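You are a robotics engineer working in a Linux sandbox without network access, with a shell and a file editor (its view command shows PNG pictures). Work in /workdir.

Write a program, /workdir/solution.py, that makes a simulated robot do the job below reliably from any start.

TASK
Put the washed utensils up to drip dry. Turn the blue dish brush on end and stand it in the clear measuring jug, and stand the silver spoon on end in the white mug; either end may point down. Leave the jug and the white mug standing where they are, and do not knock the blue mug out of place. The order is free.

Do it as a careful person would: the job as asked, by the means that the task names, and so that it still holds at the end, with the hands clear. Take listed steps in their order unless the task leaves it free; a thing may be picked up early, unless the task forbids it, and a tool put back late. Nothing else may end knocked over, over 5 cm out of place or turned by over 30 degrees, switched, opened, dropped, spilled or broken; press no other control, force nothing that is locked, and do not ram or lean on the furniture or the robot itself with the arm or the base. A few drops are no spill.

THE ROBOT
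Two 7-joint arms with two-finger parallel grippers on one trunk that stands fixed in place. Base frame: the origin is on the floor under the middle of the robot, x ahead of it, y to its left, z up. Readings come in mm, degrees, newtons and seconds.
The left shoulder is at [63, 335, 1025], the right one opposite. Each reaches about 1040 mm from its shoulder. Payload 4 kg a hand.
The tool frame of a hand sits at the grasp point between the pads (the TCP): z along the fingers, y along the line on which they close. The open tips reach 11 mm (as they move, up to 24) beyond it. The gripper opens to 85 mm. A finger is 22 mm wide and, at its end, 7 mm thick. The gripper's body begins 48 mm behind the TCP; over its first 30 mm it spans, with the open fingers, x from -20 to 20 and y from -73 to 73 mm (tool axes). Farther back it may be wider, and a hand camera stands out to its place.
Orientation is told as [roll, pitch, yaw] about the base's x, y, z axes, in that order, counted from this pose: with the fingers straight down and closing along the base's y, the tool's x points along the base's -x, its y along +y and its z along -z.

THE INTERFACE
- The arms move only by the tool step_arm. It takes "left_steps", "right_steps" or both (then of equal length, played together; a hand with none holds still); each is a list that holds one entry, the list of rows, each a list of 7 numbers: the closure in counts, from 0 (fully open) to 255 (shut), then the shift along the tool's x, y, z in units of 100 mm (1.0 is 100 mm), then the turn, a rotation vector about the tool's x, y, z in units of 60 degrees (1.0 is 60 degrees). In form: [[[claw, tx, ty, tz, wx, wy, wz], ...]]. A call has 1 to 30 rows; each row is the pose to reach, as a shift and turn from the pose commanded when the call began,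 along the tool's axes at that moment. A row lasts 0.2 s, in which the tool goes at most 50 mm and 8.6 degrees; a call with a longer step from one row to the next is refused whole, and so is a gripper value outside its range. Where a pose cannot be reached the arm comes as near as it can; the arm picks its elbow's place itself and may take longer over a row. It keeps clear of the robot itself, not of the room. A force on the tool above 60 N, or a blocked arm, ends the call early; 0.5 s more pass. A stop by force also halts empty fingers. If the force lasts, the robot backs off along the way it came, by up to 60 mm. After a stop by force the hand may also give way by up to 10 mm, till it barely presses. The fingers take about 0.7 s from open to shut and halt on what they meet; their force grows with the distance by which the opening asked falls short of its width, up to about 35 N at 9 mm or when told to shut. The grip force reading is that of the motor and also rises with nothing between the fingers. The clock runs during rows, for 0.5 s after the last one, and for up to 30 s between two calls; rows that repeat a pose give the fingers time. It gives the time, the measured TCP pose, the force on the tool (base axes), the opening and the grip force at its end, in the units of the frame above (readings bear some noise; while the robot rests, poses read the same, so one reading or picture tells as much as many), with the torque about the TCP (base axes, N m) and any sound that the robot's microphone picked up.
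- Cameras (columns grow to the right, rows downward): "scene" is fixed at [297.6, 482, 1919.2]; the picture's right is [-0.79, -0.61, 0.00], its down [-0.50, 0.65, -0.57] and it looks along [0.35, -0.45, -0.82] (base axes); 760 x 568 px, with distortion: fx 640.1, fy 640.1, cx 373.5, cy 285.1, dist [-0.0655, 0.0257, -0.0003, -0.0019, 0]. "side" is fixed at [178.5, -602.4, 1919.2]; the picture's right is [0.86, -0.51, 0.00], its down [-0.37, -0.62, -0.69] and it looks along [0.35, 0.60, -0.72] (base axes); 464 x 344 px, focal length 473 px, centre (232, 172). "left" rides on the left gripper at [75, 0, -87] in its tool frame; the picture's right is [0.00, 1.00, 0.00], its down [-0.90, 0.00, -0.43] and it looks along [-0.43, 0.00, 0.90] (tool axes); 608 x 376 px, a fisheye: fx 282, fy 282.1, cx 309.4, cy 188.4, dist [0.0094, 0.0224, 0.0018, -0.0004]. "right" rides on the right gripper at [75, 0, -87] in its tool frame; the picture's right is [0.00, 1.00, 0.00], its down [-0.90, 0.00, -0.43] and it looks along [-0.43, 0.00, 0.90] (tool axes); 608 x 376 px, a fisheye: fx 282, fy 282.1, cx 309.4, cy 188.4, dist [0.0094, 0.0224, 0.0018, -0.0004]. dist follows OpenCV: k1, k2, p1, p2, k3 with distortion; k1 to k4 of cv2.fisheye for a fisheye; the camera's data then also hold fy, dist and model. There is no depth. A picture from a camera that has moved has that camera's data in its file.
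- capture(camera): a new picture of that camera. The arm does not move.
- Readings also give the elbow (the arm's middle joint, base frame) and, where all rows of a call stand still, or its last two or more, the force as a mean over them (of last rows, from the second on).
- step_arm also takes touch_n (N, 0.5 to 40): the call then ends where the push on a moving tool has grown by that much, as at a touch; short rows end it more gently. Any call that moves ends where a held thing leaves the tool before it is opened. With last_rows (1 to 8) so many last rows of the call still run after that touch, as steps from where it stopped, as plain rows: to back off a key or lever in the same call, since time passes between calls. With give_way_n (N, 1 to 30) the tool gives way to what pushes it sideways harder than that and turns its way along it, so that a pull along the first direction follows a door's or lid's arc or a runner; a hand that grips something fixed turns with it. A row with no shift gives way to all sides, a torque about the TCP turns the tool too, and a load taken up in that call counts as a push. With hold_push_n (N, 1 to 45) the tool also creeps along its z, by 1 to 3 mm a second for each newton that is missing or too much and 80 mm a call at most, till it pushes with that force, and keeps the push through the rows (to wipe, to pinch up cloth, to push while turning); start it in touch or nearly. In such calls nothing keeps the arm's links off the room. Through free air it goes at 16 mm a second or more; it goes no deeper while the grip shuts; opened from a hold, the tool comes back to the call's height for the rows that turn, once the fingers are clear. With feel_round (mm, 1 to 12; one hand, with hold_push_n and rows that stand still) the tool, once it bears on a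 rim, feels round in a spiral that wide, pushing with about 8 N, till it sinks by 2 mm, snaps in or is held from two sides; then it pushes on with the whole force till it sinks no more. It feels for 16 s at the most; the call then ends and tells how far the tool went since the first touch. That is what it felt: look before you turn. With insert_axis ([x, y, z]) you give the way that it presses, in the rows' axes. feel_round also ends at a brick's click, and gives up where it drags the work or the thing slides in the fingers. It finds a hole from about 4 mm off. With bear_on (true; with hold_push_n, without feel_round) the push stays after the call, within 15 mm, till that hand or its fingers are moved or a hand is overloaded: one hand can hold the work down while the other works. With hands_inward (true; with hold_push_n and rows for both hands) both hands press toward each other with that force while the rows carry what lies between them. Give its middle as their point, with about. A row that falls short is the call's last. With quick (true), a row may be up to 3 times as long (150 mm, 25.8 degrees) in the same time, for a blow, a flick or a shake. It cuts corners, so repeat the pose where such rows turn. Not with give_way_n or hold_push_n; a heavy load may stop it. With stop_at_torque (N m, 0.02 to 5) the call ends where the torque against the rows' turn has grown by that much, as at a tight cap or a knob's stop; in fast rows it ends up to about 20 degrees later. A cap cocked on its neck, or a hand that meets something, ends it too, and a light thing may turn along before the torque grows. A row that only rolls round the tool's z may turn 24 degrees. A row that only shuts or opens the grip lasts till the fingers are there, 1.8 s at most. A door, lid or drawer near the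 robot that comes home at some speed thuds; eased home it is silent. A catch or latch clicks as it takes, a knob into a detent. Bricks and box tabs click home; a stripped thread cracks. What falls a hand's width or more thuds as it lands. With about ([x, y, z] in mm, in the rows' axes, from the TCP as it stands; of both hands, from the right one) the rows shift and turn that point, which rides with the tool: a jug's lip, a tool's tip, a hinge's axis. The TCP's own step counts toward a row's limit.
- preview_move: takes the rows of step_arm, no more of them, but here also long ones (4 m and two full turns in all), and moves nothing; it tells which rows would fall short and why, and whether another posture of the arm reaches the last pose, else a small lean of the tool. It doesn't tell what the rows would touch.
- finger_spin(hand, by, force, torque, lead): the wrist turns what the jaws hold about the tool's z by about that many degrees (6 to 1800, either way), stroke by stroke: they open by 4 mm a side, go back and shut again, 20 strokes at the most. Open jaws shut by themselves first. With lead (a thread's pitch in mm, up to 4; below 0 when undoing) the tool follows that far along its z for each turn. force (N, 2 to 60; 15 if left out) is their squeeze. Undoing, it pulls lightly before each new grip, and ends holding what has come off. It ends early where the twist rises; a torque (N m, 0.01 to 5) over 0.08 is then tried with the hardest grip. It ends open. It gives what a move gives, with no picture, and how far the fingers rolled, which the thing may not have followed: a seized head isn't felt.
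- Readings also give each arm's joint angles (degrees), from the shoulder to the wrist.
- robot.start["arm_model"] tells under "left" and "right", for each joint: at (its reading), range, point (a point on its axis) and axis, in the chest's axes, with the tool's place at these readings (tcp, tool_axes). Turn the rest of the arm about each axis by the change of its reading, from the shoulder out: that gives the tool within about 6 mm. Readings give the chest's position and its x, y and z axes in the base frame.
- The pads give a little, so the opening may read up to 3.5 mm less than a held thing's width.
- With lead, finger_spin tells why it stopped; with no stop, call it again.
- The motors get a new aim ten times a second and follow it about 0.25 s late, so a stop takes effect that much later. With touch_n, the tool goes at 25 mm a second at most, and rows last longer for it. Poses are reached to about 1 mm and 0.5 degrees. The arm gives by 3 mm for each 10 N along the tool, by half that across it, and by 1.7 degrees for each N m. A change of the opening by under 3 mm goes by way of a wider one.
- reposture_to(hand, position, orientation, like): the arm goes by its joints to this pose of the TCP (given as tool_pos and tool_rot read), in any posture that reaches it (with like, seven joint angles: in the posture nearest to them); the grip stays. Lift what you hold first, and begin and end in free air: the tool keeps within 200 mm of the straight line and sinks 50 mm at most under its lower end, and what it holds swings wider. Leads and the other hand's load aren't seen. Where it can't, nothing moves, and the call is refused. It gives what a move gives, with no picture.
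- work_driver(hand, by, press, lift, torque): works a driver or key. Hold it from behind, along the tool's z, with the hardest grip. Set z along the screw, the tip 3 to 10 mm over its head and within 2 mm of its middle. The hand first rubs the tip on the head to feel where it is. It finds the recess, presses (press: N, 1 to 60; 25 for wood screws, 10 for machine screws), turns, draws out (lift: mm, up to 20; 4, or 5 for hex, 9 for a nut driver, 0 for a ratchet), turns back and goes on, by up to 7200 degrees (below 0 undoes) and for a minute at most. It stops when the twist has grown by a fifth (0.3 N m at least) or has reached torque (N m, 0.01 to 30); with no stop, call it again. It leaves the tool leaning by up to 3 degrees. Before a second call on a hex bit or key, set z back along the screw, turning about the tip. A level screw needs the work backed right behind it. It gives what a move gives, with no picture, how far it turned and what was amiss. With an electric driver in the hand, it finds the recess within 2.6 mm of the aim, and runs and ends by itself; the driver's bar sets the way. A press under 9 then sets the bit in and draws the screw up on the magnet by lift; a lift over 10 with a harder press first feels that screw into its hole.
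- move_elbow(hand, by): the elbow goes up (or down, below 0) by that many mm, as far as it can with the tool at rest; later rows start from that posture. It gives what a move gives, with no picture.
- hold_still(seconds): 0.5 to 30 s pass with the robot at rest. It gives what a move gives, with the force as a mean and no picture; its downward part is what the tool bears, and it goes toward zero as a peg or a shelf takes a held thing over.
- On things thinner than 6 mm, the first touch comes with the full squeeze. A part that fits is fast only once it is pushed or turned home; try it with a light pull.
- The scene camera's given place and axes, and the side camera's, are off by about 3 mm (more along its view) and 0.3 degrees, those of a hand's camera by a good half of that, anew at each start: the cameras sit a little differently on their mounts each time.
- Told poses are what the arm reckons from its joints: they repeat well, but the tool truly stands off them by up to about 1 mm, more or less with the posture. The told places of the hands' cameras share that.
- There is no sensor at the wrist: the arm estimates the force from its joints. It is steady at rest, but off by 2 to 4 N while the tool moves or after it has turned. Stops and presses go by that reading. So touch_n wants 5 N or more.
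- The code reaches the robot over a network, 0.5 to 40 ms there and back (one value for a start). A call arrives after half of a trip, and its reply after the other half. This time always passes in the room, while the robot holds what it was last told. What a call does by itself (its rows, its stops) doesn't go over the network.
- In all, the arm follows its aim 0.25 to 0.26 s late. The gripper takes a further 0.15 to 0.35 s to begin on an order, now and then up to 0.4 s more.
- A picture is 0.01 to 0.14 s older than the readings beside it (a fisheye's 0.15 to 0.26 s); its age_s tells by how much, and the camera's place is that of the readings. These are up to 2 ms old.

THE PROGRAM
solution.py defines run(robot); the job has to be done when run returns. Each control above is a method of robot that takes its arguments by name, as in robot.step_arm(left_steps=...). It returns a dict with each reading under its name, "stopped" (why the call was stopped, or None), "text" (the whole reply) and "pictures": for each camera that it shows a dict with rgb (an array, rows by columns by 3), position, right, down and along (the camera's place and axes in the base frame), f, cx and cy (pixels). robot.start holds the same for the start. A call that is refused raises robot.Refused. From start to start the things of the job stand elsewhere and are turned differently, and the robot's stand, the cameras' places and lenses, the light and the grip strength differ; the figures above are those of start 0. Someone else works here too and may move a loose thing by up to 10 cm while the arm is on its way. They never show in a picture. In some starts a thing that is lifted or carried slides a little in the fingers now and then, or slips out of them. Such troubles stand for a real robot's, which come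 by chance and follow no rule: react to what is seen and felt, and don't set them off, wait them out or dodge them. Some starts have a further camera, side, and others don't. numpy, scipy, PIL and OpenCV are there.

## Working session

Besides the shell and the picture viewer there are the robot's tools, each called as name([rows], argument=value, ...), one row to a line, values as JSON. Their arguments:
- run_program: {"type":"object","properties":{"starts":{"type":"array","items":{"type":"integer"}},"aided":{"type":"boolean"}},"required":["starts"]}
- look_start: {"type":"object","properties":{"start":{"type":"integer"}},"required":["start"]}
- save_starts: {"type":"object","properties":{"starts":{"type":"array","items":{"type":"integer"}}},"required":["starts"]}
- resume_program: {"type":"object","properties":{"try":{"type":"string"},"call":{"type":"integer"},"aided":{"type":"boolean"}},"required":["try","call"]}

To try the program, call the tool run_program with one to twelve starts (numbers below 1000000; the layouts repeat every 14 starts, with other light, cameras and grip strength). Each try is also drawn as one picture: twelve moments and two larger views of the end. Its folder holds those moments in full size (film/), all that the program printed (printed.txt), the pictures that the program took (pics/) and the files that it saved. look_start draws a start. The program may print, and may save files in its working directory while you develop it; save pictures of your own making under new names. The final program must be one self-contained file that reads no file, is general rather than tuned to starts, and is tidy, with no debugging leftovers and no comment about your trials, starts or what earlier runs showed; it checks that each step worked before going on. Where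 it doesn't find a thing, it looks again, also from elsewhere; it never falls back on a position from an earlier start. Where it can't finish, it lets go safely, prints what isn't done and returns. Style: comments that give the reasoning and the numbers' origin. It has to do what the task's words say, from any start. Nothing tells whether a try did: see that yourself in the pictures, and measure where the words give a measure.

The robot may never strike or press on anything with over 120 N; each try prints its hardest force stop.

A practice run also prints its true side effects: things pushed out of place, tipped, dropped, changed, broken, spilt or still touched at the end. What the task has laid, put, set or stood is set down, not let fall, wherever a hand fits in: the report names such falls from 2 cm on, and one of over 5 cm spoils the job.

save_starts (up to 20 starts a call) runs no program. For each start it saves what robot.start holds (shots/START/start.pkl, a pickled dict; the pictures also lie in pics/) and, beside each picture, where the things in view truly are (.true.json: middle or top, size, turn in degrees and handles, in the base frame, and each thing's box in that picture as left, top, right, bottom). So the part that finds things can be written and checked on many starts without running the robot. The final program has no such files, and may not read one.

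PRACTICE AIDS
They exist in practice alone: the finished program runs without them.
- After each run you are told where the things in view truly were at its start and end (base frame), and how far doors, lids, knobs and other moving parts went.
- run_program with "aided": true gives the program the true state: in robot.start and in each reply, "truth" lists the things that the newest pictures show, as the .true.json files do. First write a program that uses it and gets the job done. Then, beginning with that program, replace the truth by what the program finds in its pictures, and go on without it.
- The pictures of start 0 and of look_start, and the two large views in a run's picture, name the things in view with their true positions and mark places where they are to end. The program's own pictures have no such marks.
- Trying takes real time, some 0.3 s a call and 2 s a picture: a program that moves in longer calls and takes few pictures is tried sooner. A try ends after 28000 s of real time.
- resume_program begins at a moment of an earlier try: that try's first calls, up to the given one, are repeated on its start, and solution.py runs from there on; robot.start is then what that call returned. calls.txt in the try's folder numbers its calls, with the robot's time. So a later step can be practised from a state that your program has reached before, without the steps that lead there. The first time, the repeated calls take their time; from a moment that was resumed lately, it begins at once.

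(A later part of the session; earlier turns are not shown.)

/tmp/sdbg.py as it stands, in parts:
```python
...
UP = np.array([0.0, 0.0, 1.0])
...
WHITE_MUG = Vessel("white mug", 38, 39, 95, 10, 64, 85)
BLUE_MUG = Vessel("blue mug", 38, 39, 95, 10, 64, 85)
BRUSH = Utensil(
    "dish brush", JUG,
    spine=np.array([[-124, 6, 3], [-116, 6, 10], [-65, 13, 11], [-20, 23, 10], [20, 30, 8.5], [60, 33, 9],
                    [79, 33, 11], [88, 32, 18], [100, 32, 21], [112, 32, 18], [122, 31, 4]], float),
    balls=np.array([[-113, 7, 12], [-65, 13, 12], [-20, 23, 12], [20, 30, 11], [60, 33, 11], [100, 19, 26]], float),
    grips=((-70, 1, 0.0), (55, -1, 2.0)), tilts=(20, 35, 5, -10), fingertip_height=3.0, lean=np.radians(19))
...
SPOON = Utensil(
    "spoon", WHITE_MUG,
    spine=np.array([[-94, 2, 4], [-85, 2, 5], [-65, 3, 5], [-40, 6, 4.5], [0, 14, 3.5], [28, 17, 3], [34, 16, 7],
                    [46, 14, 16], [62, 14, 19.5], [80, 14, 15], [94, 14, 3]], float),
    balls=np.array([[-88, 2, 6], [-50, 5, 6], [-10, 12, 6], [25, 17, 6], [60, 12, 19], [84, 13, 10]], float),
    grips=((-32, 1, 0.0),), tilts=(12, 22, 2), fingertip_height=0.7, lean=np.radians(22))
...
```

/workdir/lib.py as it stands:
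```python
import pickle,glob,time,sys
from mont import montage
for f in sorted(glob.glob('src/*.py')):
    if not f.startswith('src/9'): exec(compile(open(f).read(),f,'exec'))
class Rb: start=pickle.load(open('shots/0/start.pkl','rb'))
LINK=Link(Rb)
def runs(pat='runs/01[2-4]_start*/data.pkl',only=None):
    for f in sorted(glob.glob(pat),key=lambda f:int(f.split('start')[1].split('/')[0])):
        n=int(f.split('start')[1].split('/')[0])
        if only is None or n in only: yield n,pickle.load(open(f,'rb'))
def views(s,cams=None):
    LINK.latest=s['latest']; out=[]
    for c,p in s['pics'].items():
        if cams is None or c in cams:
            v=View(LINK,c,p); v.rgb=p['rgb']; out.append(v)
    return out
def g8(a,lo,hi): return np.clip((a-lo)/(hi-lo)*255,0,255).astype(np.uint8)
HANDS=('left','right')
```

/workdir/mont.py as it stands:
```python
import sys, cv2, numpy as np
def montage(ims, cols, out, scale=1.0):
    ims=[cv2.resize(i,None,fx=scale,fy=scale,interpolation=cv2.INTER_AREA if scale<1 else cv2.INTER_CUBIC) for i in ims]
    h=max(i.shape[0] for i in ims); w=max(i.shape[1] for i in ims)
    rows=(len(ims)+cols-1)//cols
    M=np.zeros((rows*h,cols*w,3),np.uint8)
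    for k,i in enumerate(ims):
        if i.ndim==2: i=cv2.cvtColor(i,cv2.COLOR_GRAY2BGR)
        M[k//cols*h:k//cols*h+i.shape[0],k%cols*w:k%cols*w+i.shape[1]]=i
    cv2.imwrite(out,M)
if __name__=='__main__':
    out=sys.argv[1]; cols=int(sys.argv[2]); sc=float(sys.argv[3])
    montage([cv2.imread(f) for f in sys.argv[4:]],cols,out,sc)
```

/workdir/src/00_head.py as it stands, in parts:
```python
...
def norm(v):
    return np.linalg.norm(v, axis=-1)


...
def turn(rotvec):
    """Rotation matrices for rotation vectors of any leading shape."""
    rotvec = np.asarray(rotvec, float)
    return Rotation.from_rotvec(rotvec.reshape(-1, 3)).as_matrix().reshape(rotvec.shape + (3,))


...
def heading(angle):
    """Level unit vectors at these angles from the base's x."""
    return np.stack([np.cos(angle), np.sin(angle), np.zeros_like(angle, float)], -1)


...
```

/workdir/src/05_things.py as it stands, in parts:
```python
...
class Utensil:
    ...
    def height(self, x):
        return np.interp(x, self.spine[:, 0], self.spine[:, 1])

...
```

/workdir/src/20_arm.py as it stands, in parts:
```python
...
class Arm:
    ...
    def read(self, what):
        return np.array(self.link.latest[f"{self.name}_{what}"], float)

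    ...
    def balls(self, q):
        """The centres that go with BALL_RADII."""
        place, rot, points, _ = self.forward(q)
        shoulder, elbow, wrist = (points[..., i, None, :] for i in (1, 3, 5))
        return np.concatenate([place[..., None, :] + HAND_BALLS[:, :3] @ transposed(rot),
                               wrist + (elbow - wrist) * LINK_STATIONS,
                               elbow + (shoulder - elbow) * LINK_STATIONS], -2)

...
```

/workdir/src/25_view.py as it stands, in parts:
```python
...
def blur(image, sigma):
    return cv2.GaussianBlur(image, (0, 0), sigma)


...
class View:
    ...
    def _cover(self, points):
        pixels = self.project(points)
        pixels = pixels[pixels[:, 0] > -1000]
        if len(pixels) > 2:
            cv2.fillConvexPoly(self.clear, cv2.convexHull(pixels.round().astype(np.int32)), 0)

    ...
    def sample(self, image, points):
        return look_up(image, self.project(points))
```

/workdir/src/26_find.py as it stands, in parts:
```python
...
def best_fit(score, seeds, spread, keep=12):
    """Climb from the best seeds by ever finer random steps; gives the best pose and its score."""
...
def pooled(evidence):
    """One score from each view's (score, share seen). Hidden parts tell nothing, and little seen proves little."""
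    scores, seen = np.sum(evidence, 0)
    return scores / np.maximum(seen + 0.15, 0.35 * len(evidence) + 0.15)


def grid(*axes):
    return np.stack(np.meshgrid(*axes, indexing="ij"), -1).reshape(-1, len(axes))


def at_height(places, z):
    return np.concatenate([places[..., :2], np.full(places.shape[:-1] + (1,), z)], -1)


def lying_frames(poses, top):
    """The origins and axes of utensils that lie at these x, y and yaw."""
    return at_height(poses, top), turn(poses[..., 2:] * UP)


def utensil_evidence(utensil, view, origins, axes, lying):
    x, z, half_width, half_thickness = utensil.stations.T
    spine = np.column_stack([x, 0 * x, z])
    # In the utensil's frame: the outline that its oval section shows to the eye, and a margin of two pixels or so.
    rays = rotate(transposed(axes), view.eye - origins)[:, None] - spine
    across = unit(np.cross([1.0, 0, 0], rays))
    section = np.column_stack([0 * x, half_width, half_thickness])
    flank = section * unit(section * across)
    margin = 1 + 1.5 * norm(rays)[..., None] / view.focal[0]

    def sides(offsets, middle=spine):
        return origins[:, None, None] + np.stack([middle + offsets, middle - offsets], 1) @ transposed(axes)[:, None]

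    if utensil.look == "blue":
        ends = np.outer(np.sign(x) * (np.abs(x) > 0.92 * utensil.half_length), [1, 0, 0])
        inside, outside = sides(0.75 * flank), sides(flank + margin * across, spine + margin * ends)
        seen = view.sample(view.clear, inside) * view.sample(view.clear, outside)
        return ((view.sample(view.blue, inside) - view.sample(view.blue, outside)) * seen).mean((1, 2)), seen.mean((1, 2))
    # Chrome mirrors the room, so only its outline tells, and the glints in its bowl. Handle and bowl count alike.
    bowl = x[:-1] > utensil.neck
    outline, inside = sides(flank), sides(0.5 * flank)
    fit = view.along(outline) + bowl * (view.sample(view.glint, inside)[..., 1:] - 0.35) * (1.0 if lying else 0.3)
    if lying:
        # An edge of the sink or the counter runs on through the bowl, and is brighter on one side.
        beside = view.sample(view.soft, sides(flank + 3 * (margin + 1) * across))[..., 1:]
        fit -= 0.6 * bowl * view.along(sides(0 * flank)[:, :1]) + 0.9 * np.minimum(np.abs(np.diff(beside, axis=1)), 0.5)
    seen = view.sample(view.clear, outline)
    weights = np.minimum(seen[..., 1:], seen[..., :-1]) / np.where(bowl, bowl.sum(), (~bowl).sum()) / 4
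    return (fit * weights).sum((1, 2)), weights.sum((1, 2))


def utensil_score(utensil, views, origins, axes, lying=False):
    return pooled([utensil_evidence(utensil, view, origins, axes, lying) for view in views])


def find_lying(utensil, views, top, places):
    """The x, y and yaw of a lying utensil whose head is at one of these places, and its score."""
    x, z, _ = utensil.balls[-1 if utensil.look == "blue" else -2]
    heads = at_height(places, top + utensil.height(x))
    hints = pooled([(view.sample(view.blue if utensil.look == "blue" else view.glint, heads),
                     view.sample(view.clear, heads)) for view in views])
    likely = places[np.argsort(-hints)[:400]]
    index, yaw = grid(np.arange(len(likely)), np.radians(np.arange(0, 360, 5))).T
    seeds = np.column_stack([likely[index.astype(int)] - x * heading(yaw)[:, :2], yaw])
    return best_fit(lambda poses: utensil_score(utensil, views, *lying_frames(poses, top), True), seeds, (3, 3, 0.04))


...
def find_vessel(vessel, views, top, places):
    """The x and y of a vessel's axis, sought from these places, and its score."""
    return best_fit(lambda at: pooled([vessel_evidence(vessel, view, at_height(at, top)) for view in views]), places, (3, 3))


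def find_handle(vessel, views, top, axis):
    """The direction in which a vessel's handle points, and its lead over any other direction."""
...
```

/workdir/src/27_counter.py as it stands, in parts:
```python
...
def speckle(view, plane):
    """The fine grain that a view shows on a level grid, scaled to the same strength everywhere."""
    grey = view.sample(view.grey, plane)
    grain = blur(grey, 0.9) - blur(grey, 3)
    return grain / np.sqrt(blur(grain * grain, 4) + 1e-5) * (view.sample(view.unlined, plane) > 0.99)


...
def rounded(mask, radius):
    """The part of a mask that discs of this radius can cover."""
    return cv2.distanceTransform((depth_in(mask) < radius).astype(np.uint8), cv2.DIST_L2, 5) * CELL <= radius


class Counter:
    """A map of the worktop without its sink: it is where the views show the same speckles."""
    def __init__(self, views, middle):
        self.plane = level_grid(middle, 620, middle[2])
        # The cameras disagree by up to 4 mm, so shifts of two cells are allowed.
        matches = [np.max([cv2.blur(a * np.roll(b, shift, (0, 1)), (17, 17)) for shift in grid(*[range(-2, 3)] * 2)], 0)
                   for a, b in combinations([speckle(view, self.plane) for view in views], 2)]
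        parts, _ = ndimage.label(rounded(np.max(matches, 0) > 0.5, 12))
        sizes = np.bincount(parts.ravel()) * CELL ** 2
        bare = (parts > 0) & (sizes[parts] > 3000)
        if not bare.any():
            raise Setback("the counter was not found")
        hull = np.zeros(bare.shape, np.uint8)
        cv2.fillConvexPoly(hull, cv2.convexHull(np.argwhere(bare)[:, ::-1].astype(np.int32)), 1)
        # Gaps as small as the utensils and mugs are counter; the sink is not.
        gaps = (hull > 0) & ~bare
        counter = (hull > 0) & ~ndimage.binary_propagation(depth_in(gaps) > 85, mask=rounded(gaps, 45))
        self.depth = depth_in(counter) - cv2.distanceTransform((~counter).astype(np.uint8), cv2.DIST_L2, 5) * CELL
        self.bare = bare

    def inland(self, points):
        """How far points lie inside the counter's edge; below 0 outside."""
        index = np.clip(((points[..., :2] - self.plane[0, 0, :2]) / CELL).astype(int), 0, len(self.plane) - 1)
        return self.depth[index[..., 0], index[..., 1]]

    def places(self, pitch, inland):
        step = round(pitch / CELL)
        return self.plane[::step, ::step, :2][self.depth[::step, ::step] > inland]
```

View /workdir/v/a.png

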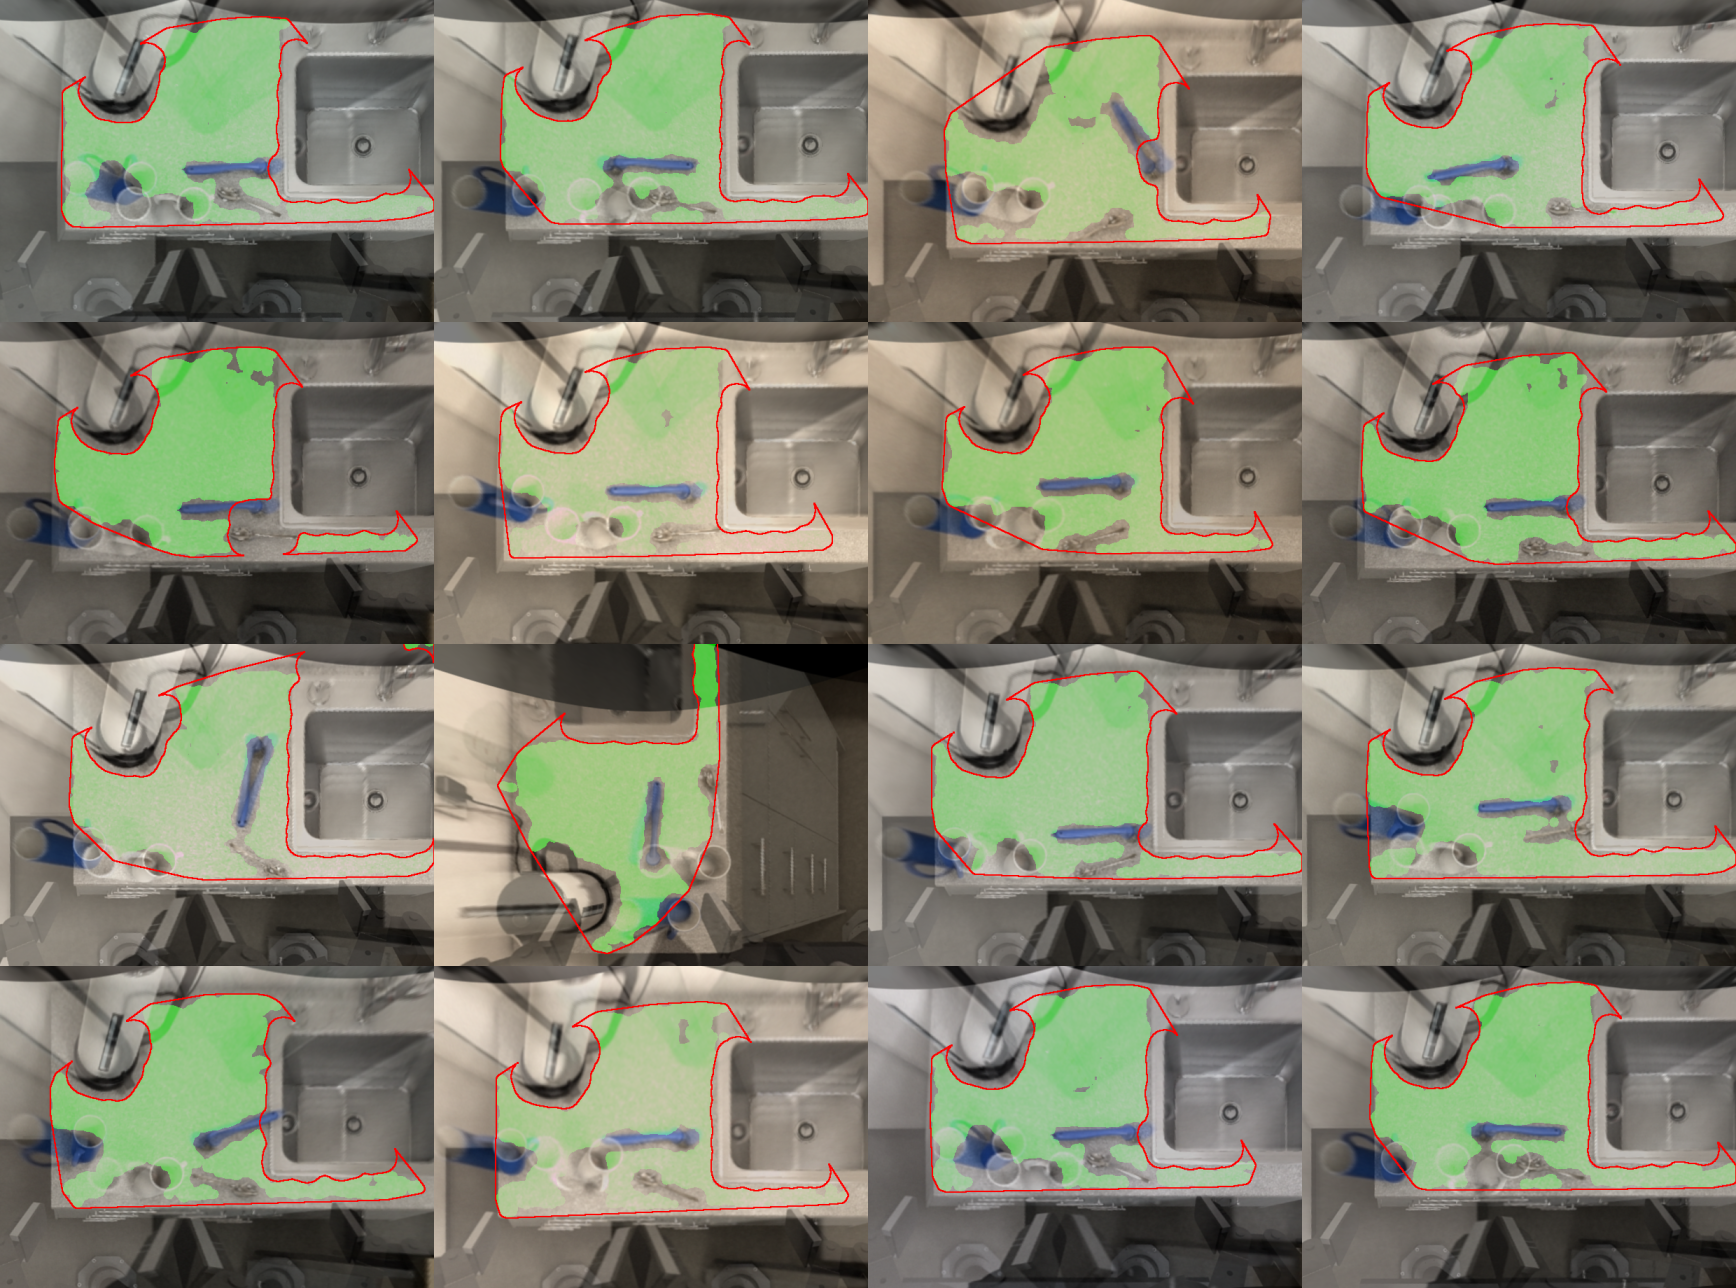

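```bash
cd /workdir && python3 - <<'E'
s=open('src/27_counter.py').read()
s=s.replace("""        matches = [np.max([cv2.blur(a * np.roll(b, shift, (0, 1)), (17, 17)) for shift in grid(*[range(-2, 3)] * 2)], 0)
                   for a, b in combinations([speckle(view, self.plane) for view in views], 2)]
        parts, _ = ndimage.label(rounded(np.max(matches, 0) > 0.5, 12))
""","""        match = np.zeros(self.plane.shape[:2], np.float32)
        for (eye, a), (other_eye, b) in combinations([(view.eye, speckle(view, self.plane)) for view in views], 2):
            for shift in grid(range(-2, 3), range(-2, 3)) if norm(eye - other_eye) > 120 else ():
                match = np.maximum(match, cv2.blur(a * np.roll(b, shift, (0, 1)), (17, 17)))
        parts, _ = ndimage.label(rounded(match > 0.5, 12))
""")
s=s.replace("mask=rounded(gaps, 45)","mask=rounded(gaps, 65)")
open('src/27_counter.py','w').write(s)
s=open('src/26_find.py').read()
s=s.replace("""        return ((view.sample(view.blue, inside) - view.sample(view.blue, outside)) * seen).mean((1, 2)), seen.mean((1, 2))
""","""        return by_part(view.sample(view.blue, inside) - view.sample(view.blue, outside), seen, x > utensil.neck)
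""")
s=s.replace("""    weights = np.minimum(seen[..., 1:], seen[..., :-1]) / np.where(bowl, bowl.sum(), (~bowl).sum()) / 4
    return (fit * weights).sum((1, 2)), weights.sum((1, 2))
""","""    return by_part(fit, np.minimum(seen[..., 1:], seen[..., :-1]), bowl)
""")
s=s.replace(""" Handle and bowl count alike.""","")
s=s.replace("""    return pooled([utensil_evidence(utensil, view, origins, axes, lying) for view in views])
""","""    \"\"\"The weaker of handle and head counts most, since much in a kitchen looks like one of them.\"\"\"
    parts = pooled([utensil_evidence(utensil, view, origins, axes, lying) for view in views])
    return (parts.min(-1) + parts.mean(-1)) / 2
""")
s=s.replace("""def utensil_evidence(""","""def by_part(fit, seen, head):
    \"\"\"Means over both sides of the handle, and of the head.\"\"\"
    weights = np.stack([part / part.sum() for part in (~head, head)], -1)
    return (fit * seen).mean(1) @ weights, seen.mean(1) @ weights


def utensil_evidence(""")
s=s.replace("def find_lying(utensil, views, top, places):","def find_lying(utensil, views, top, places, counter):")
s=s.replace("""    return best_fit(lambda poses: utensil_score(utensil, views, *lying_frames(poses, top), True), seeds, (3, 3, 0.04))
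""","""
    def score(poses):
        origins, axes = lying_frames(poses, top)
        overhang = (counter.inland(origins[:, None] + axes[:, None, :, 0] * utensil.balls[:, :1]) < -10).mean(1)
        return utensil_score(utensil, views, origins, axes, True) - 0.2 * overhang

    return best_fit(score, seeds, (3, 3, 0.04))
""")
open('src/26_find.py','w').write(s)
E
cat > e5.py <<'E'
from lib import *
import copy
def wrap(a): return (np.degrees(a)+180)%360-180
def cover(v,ves,at,h):
    ring=heading(np.linspace(0,6.28,16)); c=at_height(at,910)
    v._cover(np.concatenate([c+ring*(ves.foot_radius+5),c+ring*(ves.rim_radius+6)+(ves.height+3)*UP]))
    line=c+heading(np.array(h))*ves.handle[:,:1]+ves.handle[:,1:]*UP
    v._cover((line[:,None]+ring*14).reshape(-1,3))
for n,d in runs(only=eval(sys.argv[1])):
    V=[v for s in d[:5] if s['tag'] in('park','survey') for v in views(s)]; T=d[0]['truth']
    mid=np.mean([t['centre'] for k,t in T.items() if k in('spoon','dish brush','white mug','measuring jug')],0); mid[2]=912
    C=Counter(V,mid); places=C.places(6,-40); out=f'{n:3d}'
    p,sc=find_vessel(KETTLE,V,910,C.places(8,-200)); h,lead=find_handle(KETTLE,V,910,p)
    sets=[('survey',V,T)]
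    for tag,cams in(('close spoon',HANDS),('poise spoon',HANDS),('end dish brush',('scene','side'))):
        ss=[s for s in d if s['tag']==tag]
        if ss: sets.append((tag[:5],views(ss[-1],cams),ss[-1]['truth']))
    for name,V,T in sets:
        for v in V:
            v.edges,v.glint; v.clear=v.clear*(blur(v.blue,3)<.05)
            cover(v,KETTLE,p,h)
            for u in(WHITE_MUG,BLUE_MUG): cover(v,u,T[u.name]['axis_at'],np.radians(T[u.name]['yaw']))
        t=T['spoon']; true=np.array([*t['centre'][:2],np.radians(t['yaw'])]); bowl=true[:2]+60*heading(true[2])[:2]
        near=norm(places-bowl)<30
        p1,s1=find_lying(SPOON,V,910,places[near],C); p2,s2=find_lying(SPOON,V,910,places[norm(places-bowl)>45],C)
        out+=' | %s %4.1f %3.0f %.2f f %.2f %s'%(name,norm(p1[:2]-true[:2]),wrap(p1[2]-true[2]),s1,s2,p2[:2].round() if s2>s1-.1 else '')
    print(out,flush=True)
E
cat > par.sh <<'E'
export OMP_NUM_THREADS=1 OPENBLAS_NUM_THREADS=1; (timeout 570 python3 $1 "range(22)" > v/o1 2>&1 &  timeout 570 python3 $1 "range(22,9999)" > v/o2 2>&1; wait); cat v/o1 v/o2
E
time sh par.sh e5.py
```

```text
  1 | survey  1.4  -0 0.51 f 0.11  | close  0.8  -1 0.56 f 0.33  | poise  3.2  -0 0.49 f 0.08  | end d  2.2  -2 0.64 f 0.12 
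  5 | survey  3.8  -0 0.41 f 0.21  | close  1.7   0 0.56 f 0.28  | poise  7.1   0 0.40 f 0.36 [1040.  -41.] | end d  1.8  -3 0.50 f 0.20 
 14 | survey  3.4   0 0.46 f 0.21  | close  2.7   1 0.49 f 0.17  | poise  2.1   0 0.45 f 0.08  | end d  8.3  -0 0.51 f 0.18 
 16 | survey  4.3  -1 0.34 f 0.09  | close  1.9  -0 0.57 f 0.28  | poise  2.8   0 0.45 f 0.13  | end d  5.7  -3 0.43 f 0.11 
 17 | survey  3.0  -1 0.25 f 0.16 [1057.   28.] | close  3.1  -1 0.44 f 0.30  | poise 130.7 -177 0.06 f 0.07 [ 634. -155.] | end d  3.7  -1 0.23 f 0.21 [1006.  139.]
 18 | survey  3.9   0 0.47 f 0.11  | close  4.0  -0 0.53 f 0.21  | poise  1.8  -0 0.50 f 0.09  | end d  6.4  -1 0.58 f 0.28 
 20 | survey  2.8  -2 0.55 f 0.23  | close  1.1   1 0.38 f 0.08  | poise 15.9  -1 0.24 f 0.11  | end d  4.5  -3 0.34 f 0.16 
 21 | survey  3.4  -1 0.44 f 0.22  | close  1.4  -0 0.56 f 0.29  | poise  1.7   0 0.49 f 0.10 
 22 | survey  7.3   2 0.39 f 0.22  | close  3.6   1 0.45 f 0.14  | poise  7.9   1 0.41 f 0.19  | end d  8.3   4 0.43 f 0.21 
 23 | survey  7.1   3 0.38 f 0.19  | close  4.6   1 0.53 f 0.26  | poise  4.2   1 0.45 f 0.14  | end d  1.9   2 0.34 f 0.19 
 24 | survey  1.1  -1 0.49 f 0.22  | close 45.1  57 0.19 f 0.19 [854. 278.] | poise  2.6   1 0.30 f 0.17  | end d  1.6  -0 0.34 f 0.16 
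 25 | survey  2.3   2 0.48 f 0.20  | close  5.6   2 0.46 f 0.19  | poise  0.6   2 0.43 f 0.11  | end d  4.9   1 0.47 f 0.12 
 26 | survey  3.7   2 0.46 f 0.21  | close  3.1   1 0.46 f 0.16  | poise  5.4   1 0.57 f 0.08  | end d  2.5  -1 0.51 f 0.23 
 27 | survey  2.3  -1 0.52 f 0.25  | close  1.5  -0 0.61 f 0.26  | poise  2.9   0 0.45 f 0.20 
 29 | survey  3.8  -0 0.36 f 0.16  | close  2.2  -1 0.47 f 0.33  | poise  2.7  -0 0.49 f 0.11  | end d  3.6  -1 0.43 f 0.09 
 33 | survey  7.6  -1 0.42 f 0.18  | close  0.7  -0 0.54 f 0.26  | poise  1.0   0 0.46 f 0.42 [1036.  -34.] | end d  3.8  -3 0.55 f 0.12 
real	1m34.177s
user	2m52.629s
sys	0m3.340s
```

```bash
cd /workdir && cat > e6.py <<'E'
from lib import *
ims=[]
for n,d in runs(only=[24,20]):
    for s in d:
      if s['tag'] in('close spoon','poise spoon','grip spoon','hover0 spoon'):
        v=views(s,HANDS)[0]; t=s['truth']['spoon']
        im=v.rgb[...,::-1].copy()
        cv2.putText(im,f'{n} {s["tag"]} {s["latest"]["time"]} {t["tilt"]}',(60,20),0,.6,(0,255,0),2); ims.append(im)
montage(ims[:15],3,'v/a.png',.9)
E
python3 e6.py; cat runs/013_start20/printed.txt | cut -c1-150
```

```text
dish brush [(3.1, 'r', 55, 20, -1)]
   grip t 55.4 w 18.5 c [-47.  -1.  31.] h [-106.    0.   60.] tilt 3
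down 4.0 True
[897.0, -157.0, 1018.0] 47
spoon [(1.8, 'r', -32, 12, -1)]
   grip t 129.4 w 0.0 c [-58. -85.  30.] h [-32. -84.  24.] tilt 14
   lift t 131.6 w 0.0 c [-51. -85.  65.] h [-25. -85.  59.] tilt 14
spoon [(1.9, 'r', -32, 12, -1)]
   grip t 153.2 w 10.6 c [-31.  -0.  24.] h [-5.  0. 19.] tilt 13
down 4.1 True
[588.0, 116.0, 992.0] 55
```

View /workdir/v/a.png

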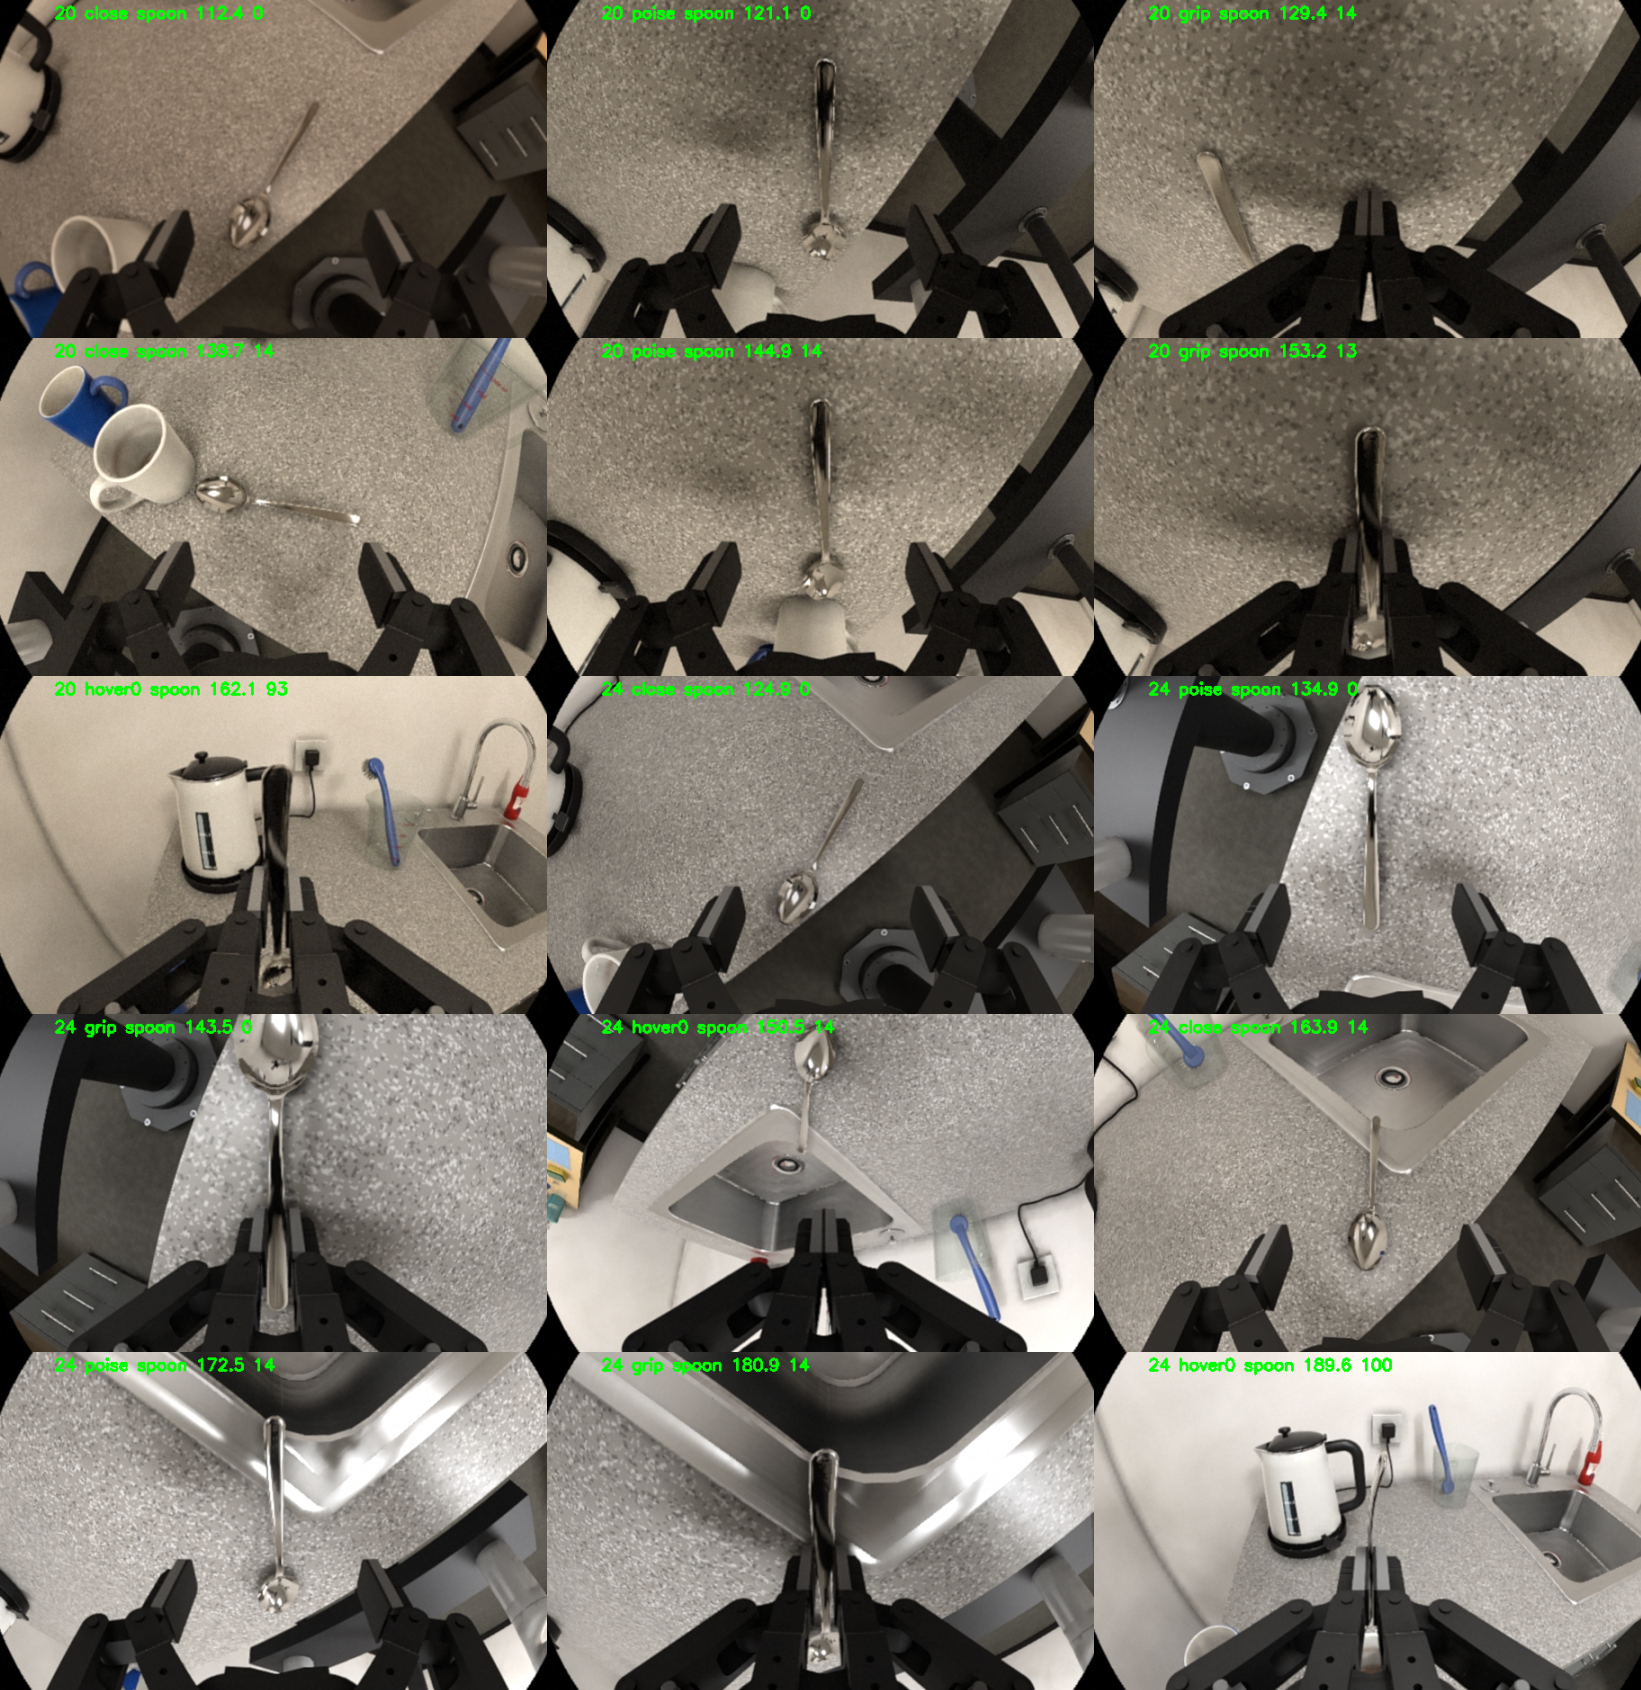

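```bash
cd /workdir && cat > e10.py <<'E'
from lib import *
import re
SIG=np.array([14,2.5,6,.3,.17,.03])
def moved(u,o,R,grip,d):
    pivot=np.array([grip,0,u.height(grip)]); A=R@turn(d[:,3:])
    return o+(pivot+d[:,:3])@R.T-A@pivot,A
def fit(u,V,o,R,grip,w=.012):
    seeds=np.random.default_rng(1).normal(size=(3000,6))*SIG*[1,.5,.6,.5,1,.5]
    d,sc=best_fit(lambda d: utensil_score(u,V,*moved(u,o,R,grip,d))-w*((d/SIG)**2).sum(1),seeds,SIG*[.3,.6,.4,.5,.25,.6])
    return d,sc,*[a[0] for a in moved(u,o,R,grip,d[None])]
for n,d in runs(only=eval(sys.argv[1])):
  for u in(BRUSH,SPOON):
    H=[i for i,s in enumerate(d) if s['tag']=='hover '+u.name]
    if not H: continue
    s=d[H[0]]; g=[x for x in d[:H[0]] if x['tag']=='grip '+u.name][-1]; name=list(g['pics'])[0]; arm=[a for a in LINK.arms if a.name==name][0]
    LINK.latest=g['latest']; p0,R0=arm.pose; t=g['truth'][u.name]; o,R=lying_frames(np.array([*t['centre'][:2],np.radians(t['yaw'])]),910)
    o,R=(o-p0)@R0,R0.T@R; grip=min((x for x,_,_ in u.grips),key=lambda x:abs((o+R@[x,0,u.height(x)])[0]))
    V=views(s); p,Rt=arm.pose; o,R=p+Rt@o,Rt@R; t=s['truth'][u.name]; zc=t['size'][2]/2
    def err(o,R): return '%4.1f %3.0f'%(norm(o+R[:,2]*zc-t['centre']),np.degrees(np.arccos(R[2,2]))-t['tilt'])
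    out=f'{n:3d} {u.name[:5]} g{grip:4d} s{int(np.sign((R0.T@Rt@Rt.T@R0)[0,0]*(Rt.T@R)[0,0])):2d} nom {err(o,R)}'
    for nm,sel in(('own',[v for v in V if v.camera==name]),('fix+own',[v for v in V if v.camera in('scene','side',name)]),('hands',[v for v in V if v.camera in HANDS]),('all',V)):
        dd,sc,o2,R2=fit(u,sel,o,R,grip); out+=f' | {nm} {err(o2,R2)} {sc:.2f}'
    print(out,flush=True)
E
time sh par.sh e10.py | sort -k2,2 -s
```

```text
  1 dish  g  55 s 1 nom  2.0  -0 | own 10.7   8 0.72 | fix+own  2.2   1 0.64 | hands  6.2   1 0.71 | all  2.0   1 0.65
  5 dish  g -70 s-1 nom  0.8  -0 | own  9.2   7 0.62 | fix+own 13.8  -3 0.56 | hands  5.1   1 0.77 | all  1.1  -1 0.54
 14 dish  g  55 s 1 nom  7.1   1 | own  2.6   4 0.75 | fix+own  4.2   1 0.72 | hands  0.8   0 0.76 | all  2.9   1 0.70
 16 dish  g  55 s 1 nom  0.7   0 | own  4.0   0 0.62 | fix+own  1.7   2 0.56 | hands  2.8   0 0.71 | all  0.7   1 0.62
 17 dish  g  55 s 1 nom  0.6   0 | own 13.8  14 0.74 | fix+own  9.1   1 0.48 | hands  5.9   2 0.70 | all  3.1   2 0.66
 18 dish  g  55 s 1 nom  0.6  -0 | own 12.1  13 0.71 | fix+own  4.0   1 0.60 | hands  2.0   3 0.72 | all  4.2   1 0.62
 20 dish  g  55 s 1 nom  0.5   0 | own 13.1  11 0.66 | fix+own  4.7   4 0.48 | hands  2.2   0 0.71 | all  4.8   3 0.49
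 22 dish  g -70 s-1 nom 10.0  -8 | own  9.2   4 0.58 | fix+own  3.0  -1 0.54 | hands  8.4  -2 0.62 | all  3.5  -1 0.57
 23 dish  g -70 s-1 nom  0.9   0 | own 23.9  16 0.46 | fix+own  1.4   1 0.67 | hands  7.7   8 0.74 | all  1.4   1 0.62
 24 dish  g -70 s-1 nom 17.5  -5 | own  0.7   1 0.16 | fix+own  5.6  -2 0.57 | hands  1.8  -0 0.76 | all  2.1  -0 0.69
 25 dish  g -70 s-1 nom  9.8  -9 | own 10.6   3 0.58 | fix+own  8.7  -0 0.50 | hands  2.8  -2 0.57 | all  4.0  -1 0.50
 26 dish  g  55 s 1 nom  3.2   1 | own  5.9   5 0.75 | fix+own  4.8   1 0.69 | hands  4.6   1 0.67 | all  4.6   1 0.66
 29 dish  g  55 s 1 nom  0.5  -0 | own  3.1   0 0.72 | fix+own  3.5   1 0.66 | hands  3.5  -0 0.74 | all  2.4   1 0.66
 33 dish  g -70 s-1 nom  2.7  -2 | own  4.4   5 0.58 | fix+own  2.8  -0 0.65 | hands  0.9  -0 0.72 | all  0.4  -0 0.68
  1 spoon g -32 s 1 nom  2.0  -0 | own  4.1  -0 0.72 | fix+own  6.1  -8 0.48 | hands  3.4   2 0.64 | all  4.7  -7 0.44
  5 spoon g -32 s-1 nom  2.3  -1 | own  2.3   4 0.34 | fix+own  8.0   3 0.52 | hands  1.8   4 0.25 | all  8.8   1 0.51
 14 spoon g -32 s 1 nom  3.3  -7 | own  1.9  -4 0.74 | fix+own  2.9   2 0.48 | hands  1.9   1 0.76 | all  2.6   1 0.57
 16 spoon g -32 s 1 nom  1.0   0 | own  2.8   2 0.74 | fix+own  4.0   3 0.53 | hands  4.7  -4 0.69 | all  1.7  -0 0.54
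 17 spoon g -32 s 1 nom  1.1  -0 | own  2.8   1 0.65 | fix+own  3.4  -0 0.43 | hands  8.5   7 0.58 | all  3.3  -0 0.43
 18 spoon g -32 s 1 nom  1.0   0 | own  5.0  -0 0.72 | fix+own  3.1   4 0.41 | hands  7.4  10 0.61 | all  5.4   2 0.42
 20 spoon g -32 s-1 nom  1.0  -1 | own 12.5  10 0.37 | fix+own 17.5  -0 0.31 | hands  3.2   2 0.43 | all 11.0   0 0.33
 21 spoon g -32 s 1 nom  0.4  -0 | own  3.4   0 0.72 | fix+own  2.4   0 0.50 | hands  2.8   1 0.63 | all  2.4   0 0.51
 22 spoon g -32 s-1 nom  4.7  -6 | own 16.2   9 0.33 | fix+own  4.5  -6 0.47 | hands  2.9  -0 0.47 | all 13.7   1 0.42
 23 spoon g -32 s 1 nom  0.7  -0 | own  4.1  -1 0.71 | fix+own  4.2   0 0.60 | hands  3.9   1 0.64 | all  3.7   1 0.59
 25 spoon g -32 s 1 nom  8.0  -5 | own  2.5  -3 0.71 | fix+own  4.5   1 0.48 | hands  2.3  -0 0.78 | all  4.2   2 0.55
 26 spoon g -32 s 1 nom  1.3   0 | own  4.0  -2 0.69 | fix+own  4.2   0 0.45 | hands  3.4   0 0.64 | all  4.1   1 0.44
 27 spoon g -32 s 1 nom  2.0  -2 | own  2.9  -2 0.80 | fix+own  2.1  -2 0.59 | hands  2.0   0 0.59 | all  2.0  -1 0.51
 29 spoon g -32 s 1 nom  1.1   0 | own  2.3   1 0.75 | fix+own  2.6   2 0.56 | hands  7.1  -5 0.68 | all  1.6   1 0.54
 33 spoon g -32 s-1 nom 10.9 -11 | own  7.7  -4 0.37 | fix+own  0.7  -1 0.51 | hands  3.7   2 0.56 | all  0.8   1 0.50
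real	0m31.376s
user	0m46.548s
sys	0m0.446s
```

```bash
cd /workdir && cat runs/013_start2[23]/printed.txt | cut -c1-160; python3 - <<'E'
from lib import *
ims=[]
for n,d in runs():
    o=''
    for i,s in enumerate(d):
        if s['tag'].startswith(('hover ','down ')):
            g=[x for x in d[:i] if x['tag'].startswith('grip')][-1]; a=list(g['pics'])[0]
            o+=f" {s['tag'][:7]} {np.round(s['latest'][a+'_contact_force'],1)}"
            if n in(22,23) and 'brush' in s['tag']: ims+=[v.rgb[...,::-1] for v in views(s,HANDS) if v.camera!=a]; print(n,s['tag'],s['latest'][a+'_tool_pos'],s['latest'][a+'_joint angles'],s['truth']['dish brush']['centre'],s['truth']['measuring jug']['axis_at'].round())
    print(n,o)
montage(ims,2,'v/a.png',1)
E
grep -n "touch" runs/013_start23/calls.txt | cut -c1-300
```

```text
travel None [ 41.  19.  13.  56.  14.  72. -26.] [ 48.  20.  25.  56.   8.  72. -23.]
dish brush [(1.7, 'r', -70, 20, -1)]
MOVED dish brush [754.0, -107.0, 930.0] [835.0, -121.0, 930.0] 62.0 close dish brush
moved
dish brush [(2.1, 'r', -70, 20, -1)]
   grip t 84.8 w 24.8 c [-69.   1.  34.] h [-5. -0. 18.] tilt 1
   hover0 t 95.5 w 24.8 c [-64.   2.  44.] h [-4.  1. 19.] tilt 100
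down -113.5 True
lean the arm fell short
[822.0, 9.0, 1024.0] 118
spoon [(2.2, 'r', -32, 12, -1)]
   grip t 151.5 w 10.4 c [-32.   0.  25.] h [-6.  1. 20.] tilt 2
   lift t 153.7 w 0.0 c [-22.   1.  58.] h [ 4.  1. 54.] tilt 0
spoon [(2.2, 'r', -32, 12, -1)]
   grip t 182.6 w 10.4 c [-31.   1.  25.] h [-5.  1. 20.] tilt 1
   hover0 t 192.5 w 10.4 c [-28.   1.  28.] h [-3.  1. 20.] tilt 98
down 6.6 True
[504.0, 222.0, 993.0] 55
travel None [-18. -10. -20.  87.  21.  73. -37.] [-39. -11. -36.  87.  15.  71. -31.]
dish brush [(2.6, 'l', -70, 10, -1)]
   grip t 70.3 w 24.8 c [-70.  -0.  21.] h [-4.  0. 16.] tilt 0
no peek
down -154.5 True
back the arm fell short
[751.0, 712.0, 1022.0] 119
spoon [(1.9, 'r', -32, 22, 1)]
   grip t 117.2 w 10.4 c [30. -1. 31.] h [ 5. -1. 22.] tilt 0
down 3.6 True
[438.0, 263.0, 992.0] 55
1  hover d [ 2.2 -2.6 -4.5] down di [-0.7  0.3  0. ] hover s [-0.6 -0.7 -0.8] down sp [-2.1  0.3  0.8]
5  hover d [-1.3 -3.2  1.5] down di [1.1 1.2 0.4] hover s [ 0.6  0.  -1.7] down sp [-2.1 -0.4 -0.1]
14  hover d [ 1.3  0.7 -6.7] down di [-0.5  0.2  1.3] hover s [ 5.1 -0.7 -0.5] down sp [-1.1  0.7 -0.3]
16  hover d [ 0.1  2.3 -1. ] down di [ 0.4  1.3 -0.2] hover s [-4.5  1.7 -5.2] down sp [ 1.4 -0.5  0.1]
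17  hover d [-2.3 -2.6 -0.5] down di [-0.3 -0.3  1.7] hover s [ 2.4 -1.5 -4.2] down sp [-1.1  0.5  0.5]
18  hover d [ 1.3 -0.2 -0.6] down di [ 0.9 -0.1  1.8] hover s [-1.8  3.3 -1. ] down sp [-1.5 -1.   1.2]
20  hover d [1.1 0.4 1.2] down di [ 0.8  0.9 -0.2] hover s [1.9 0.8 0.9] down sp [-0.3  0.   0.8]
21  hover s [-3.4 -2.2 -0.9] down sp [ 2.3 -0.9  0.2]
22 hover dish brush [832.7, 17.3, 1284.0] [12.3, 36.8, -14.8, 50.9, -17.6, 24.0, 28.1] [851.0, 28.0, 1209.0] [850.  29. 982.]
22 down dish brush [832.4, 18.1, 1231.0] [8.9, 37.9, -20.6, 59.8, -18.8, 14.7, 33.2] [851.0, 28.0, 1156.0] [850.  29. 982.]
22  hover d [-6.5  2.1 -8.3] down di [ 0.  -1.4  0.2] hover s [-0.7  1.2 -1.6] down sp [-1.4 -1.   1.1]
23 hover dish brush [705.9, 700.0, 1282.0] [9.8, 45.9, 43.2, 50.4, 49.9, 59.1, -82.2] [708.0, 711.0, 1210.0] [710. 721. 982.]
23 down dish brush [706.5, 700.0, 1270.1] [10.4, 46.3, 43.7, 52.2, 50.3, 58.2, -84.1] [708.0, 711.0, 1198.0] [710. 721. 982.]
23  hover d [ 1.9  0.  -2.4] down di [ 1.3  0.  -1.4] hover s [1.2 2.9 0. ] down sp [-2.8 -0.3 -1. ]
24  hover d [ 1.  -1.8 -1.6] down di [-1.6 -1.3 -1.4]
25  hover d [-2.6  2.   1.8] down di [-0.8 -1.1  0.8] hover s [-2.  -1.3  0.6] down sp [ 0.4  0.2 -0.2]
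26  hover d [-1.7 -3.9  0.5] down di [ 0.7 -0.9  0.6] hover s [-2.1 -1.9  4.1] down sp [ 0.6 -1.8 -1.6]
27  hover s [-0.6  2.3 -2.8] down sp [ 1.3 -1.   1.4]
29  hover d [ 0.1  1.8 -0.5] down di [-0.1  0.8 -2.6] hover s [ 0.3 -2.8 -0.1] down sp [-2.3  0.3  1.6]
33  hover d [3.1 0.7 0.1] down di [-0.5 -0.2 -0.6] hover s [ 4.7  1.5 -0.1] down sp [-0.5 -1.1  1.3]
```

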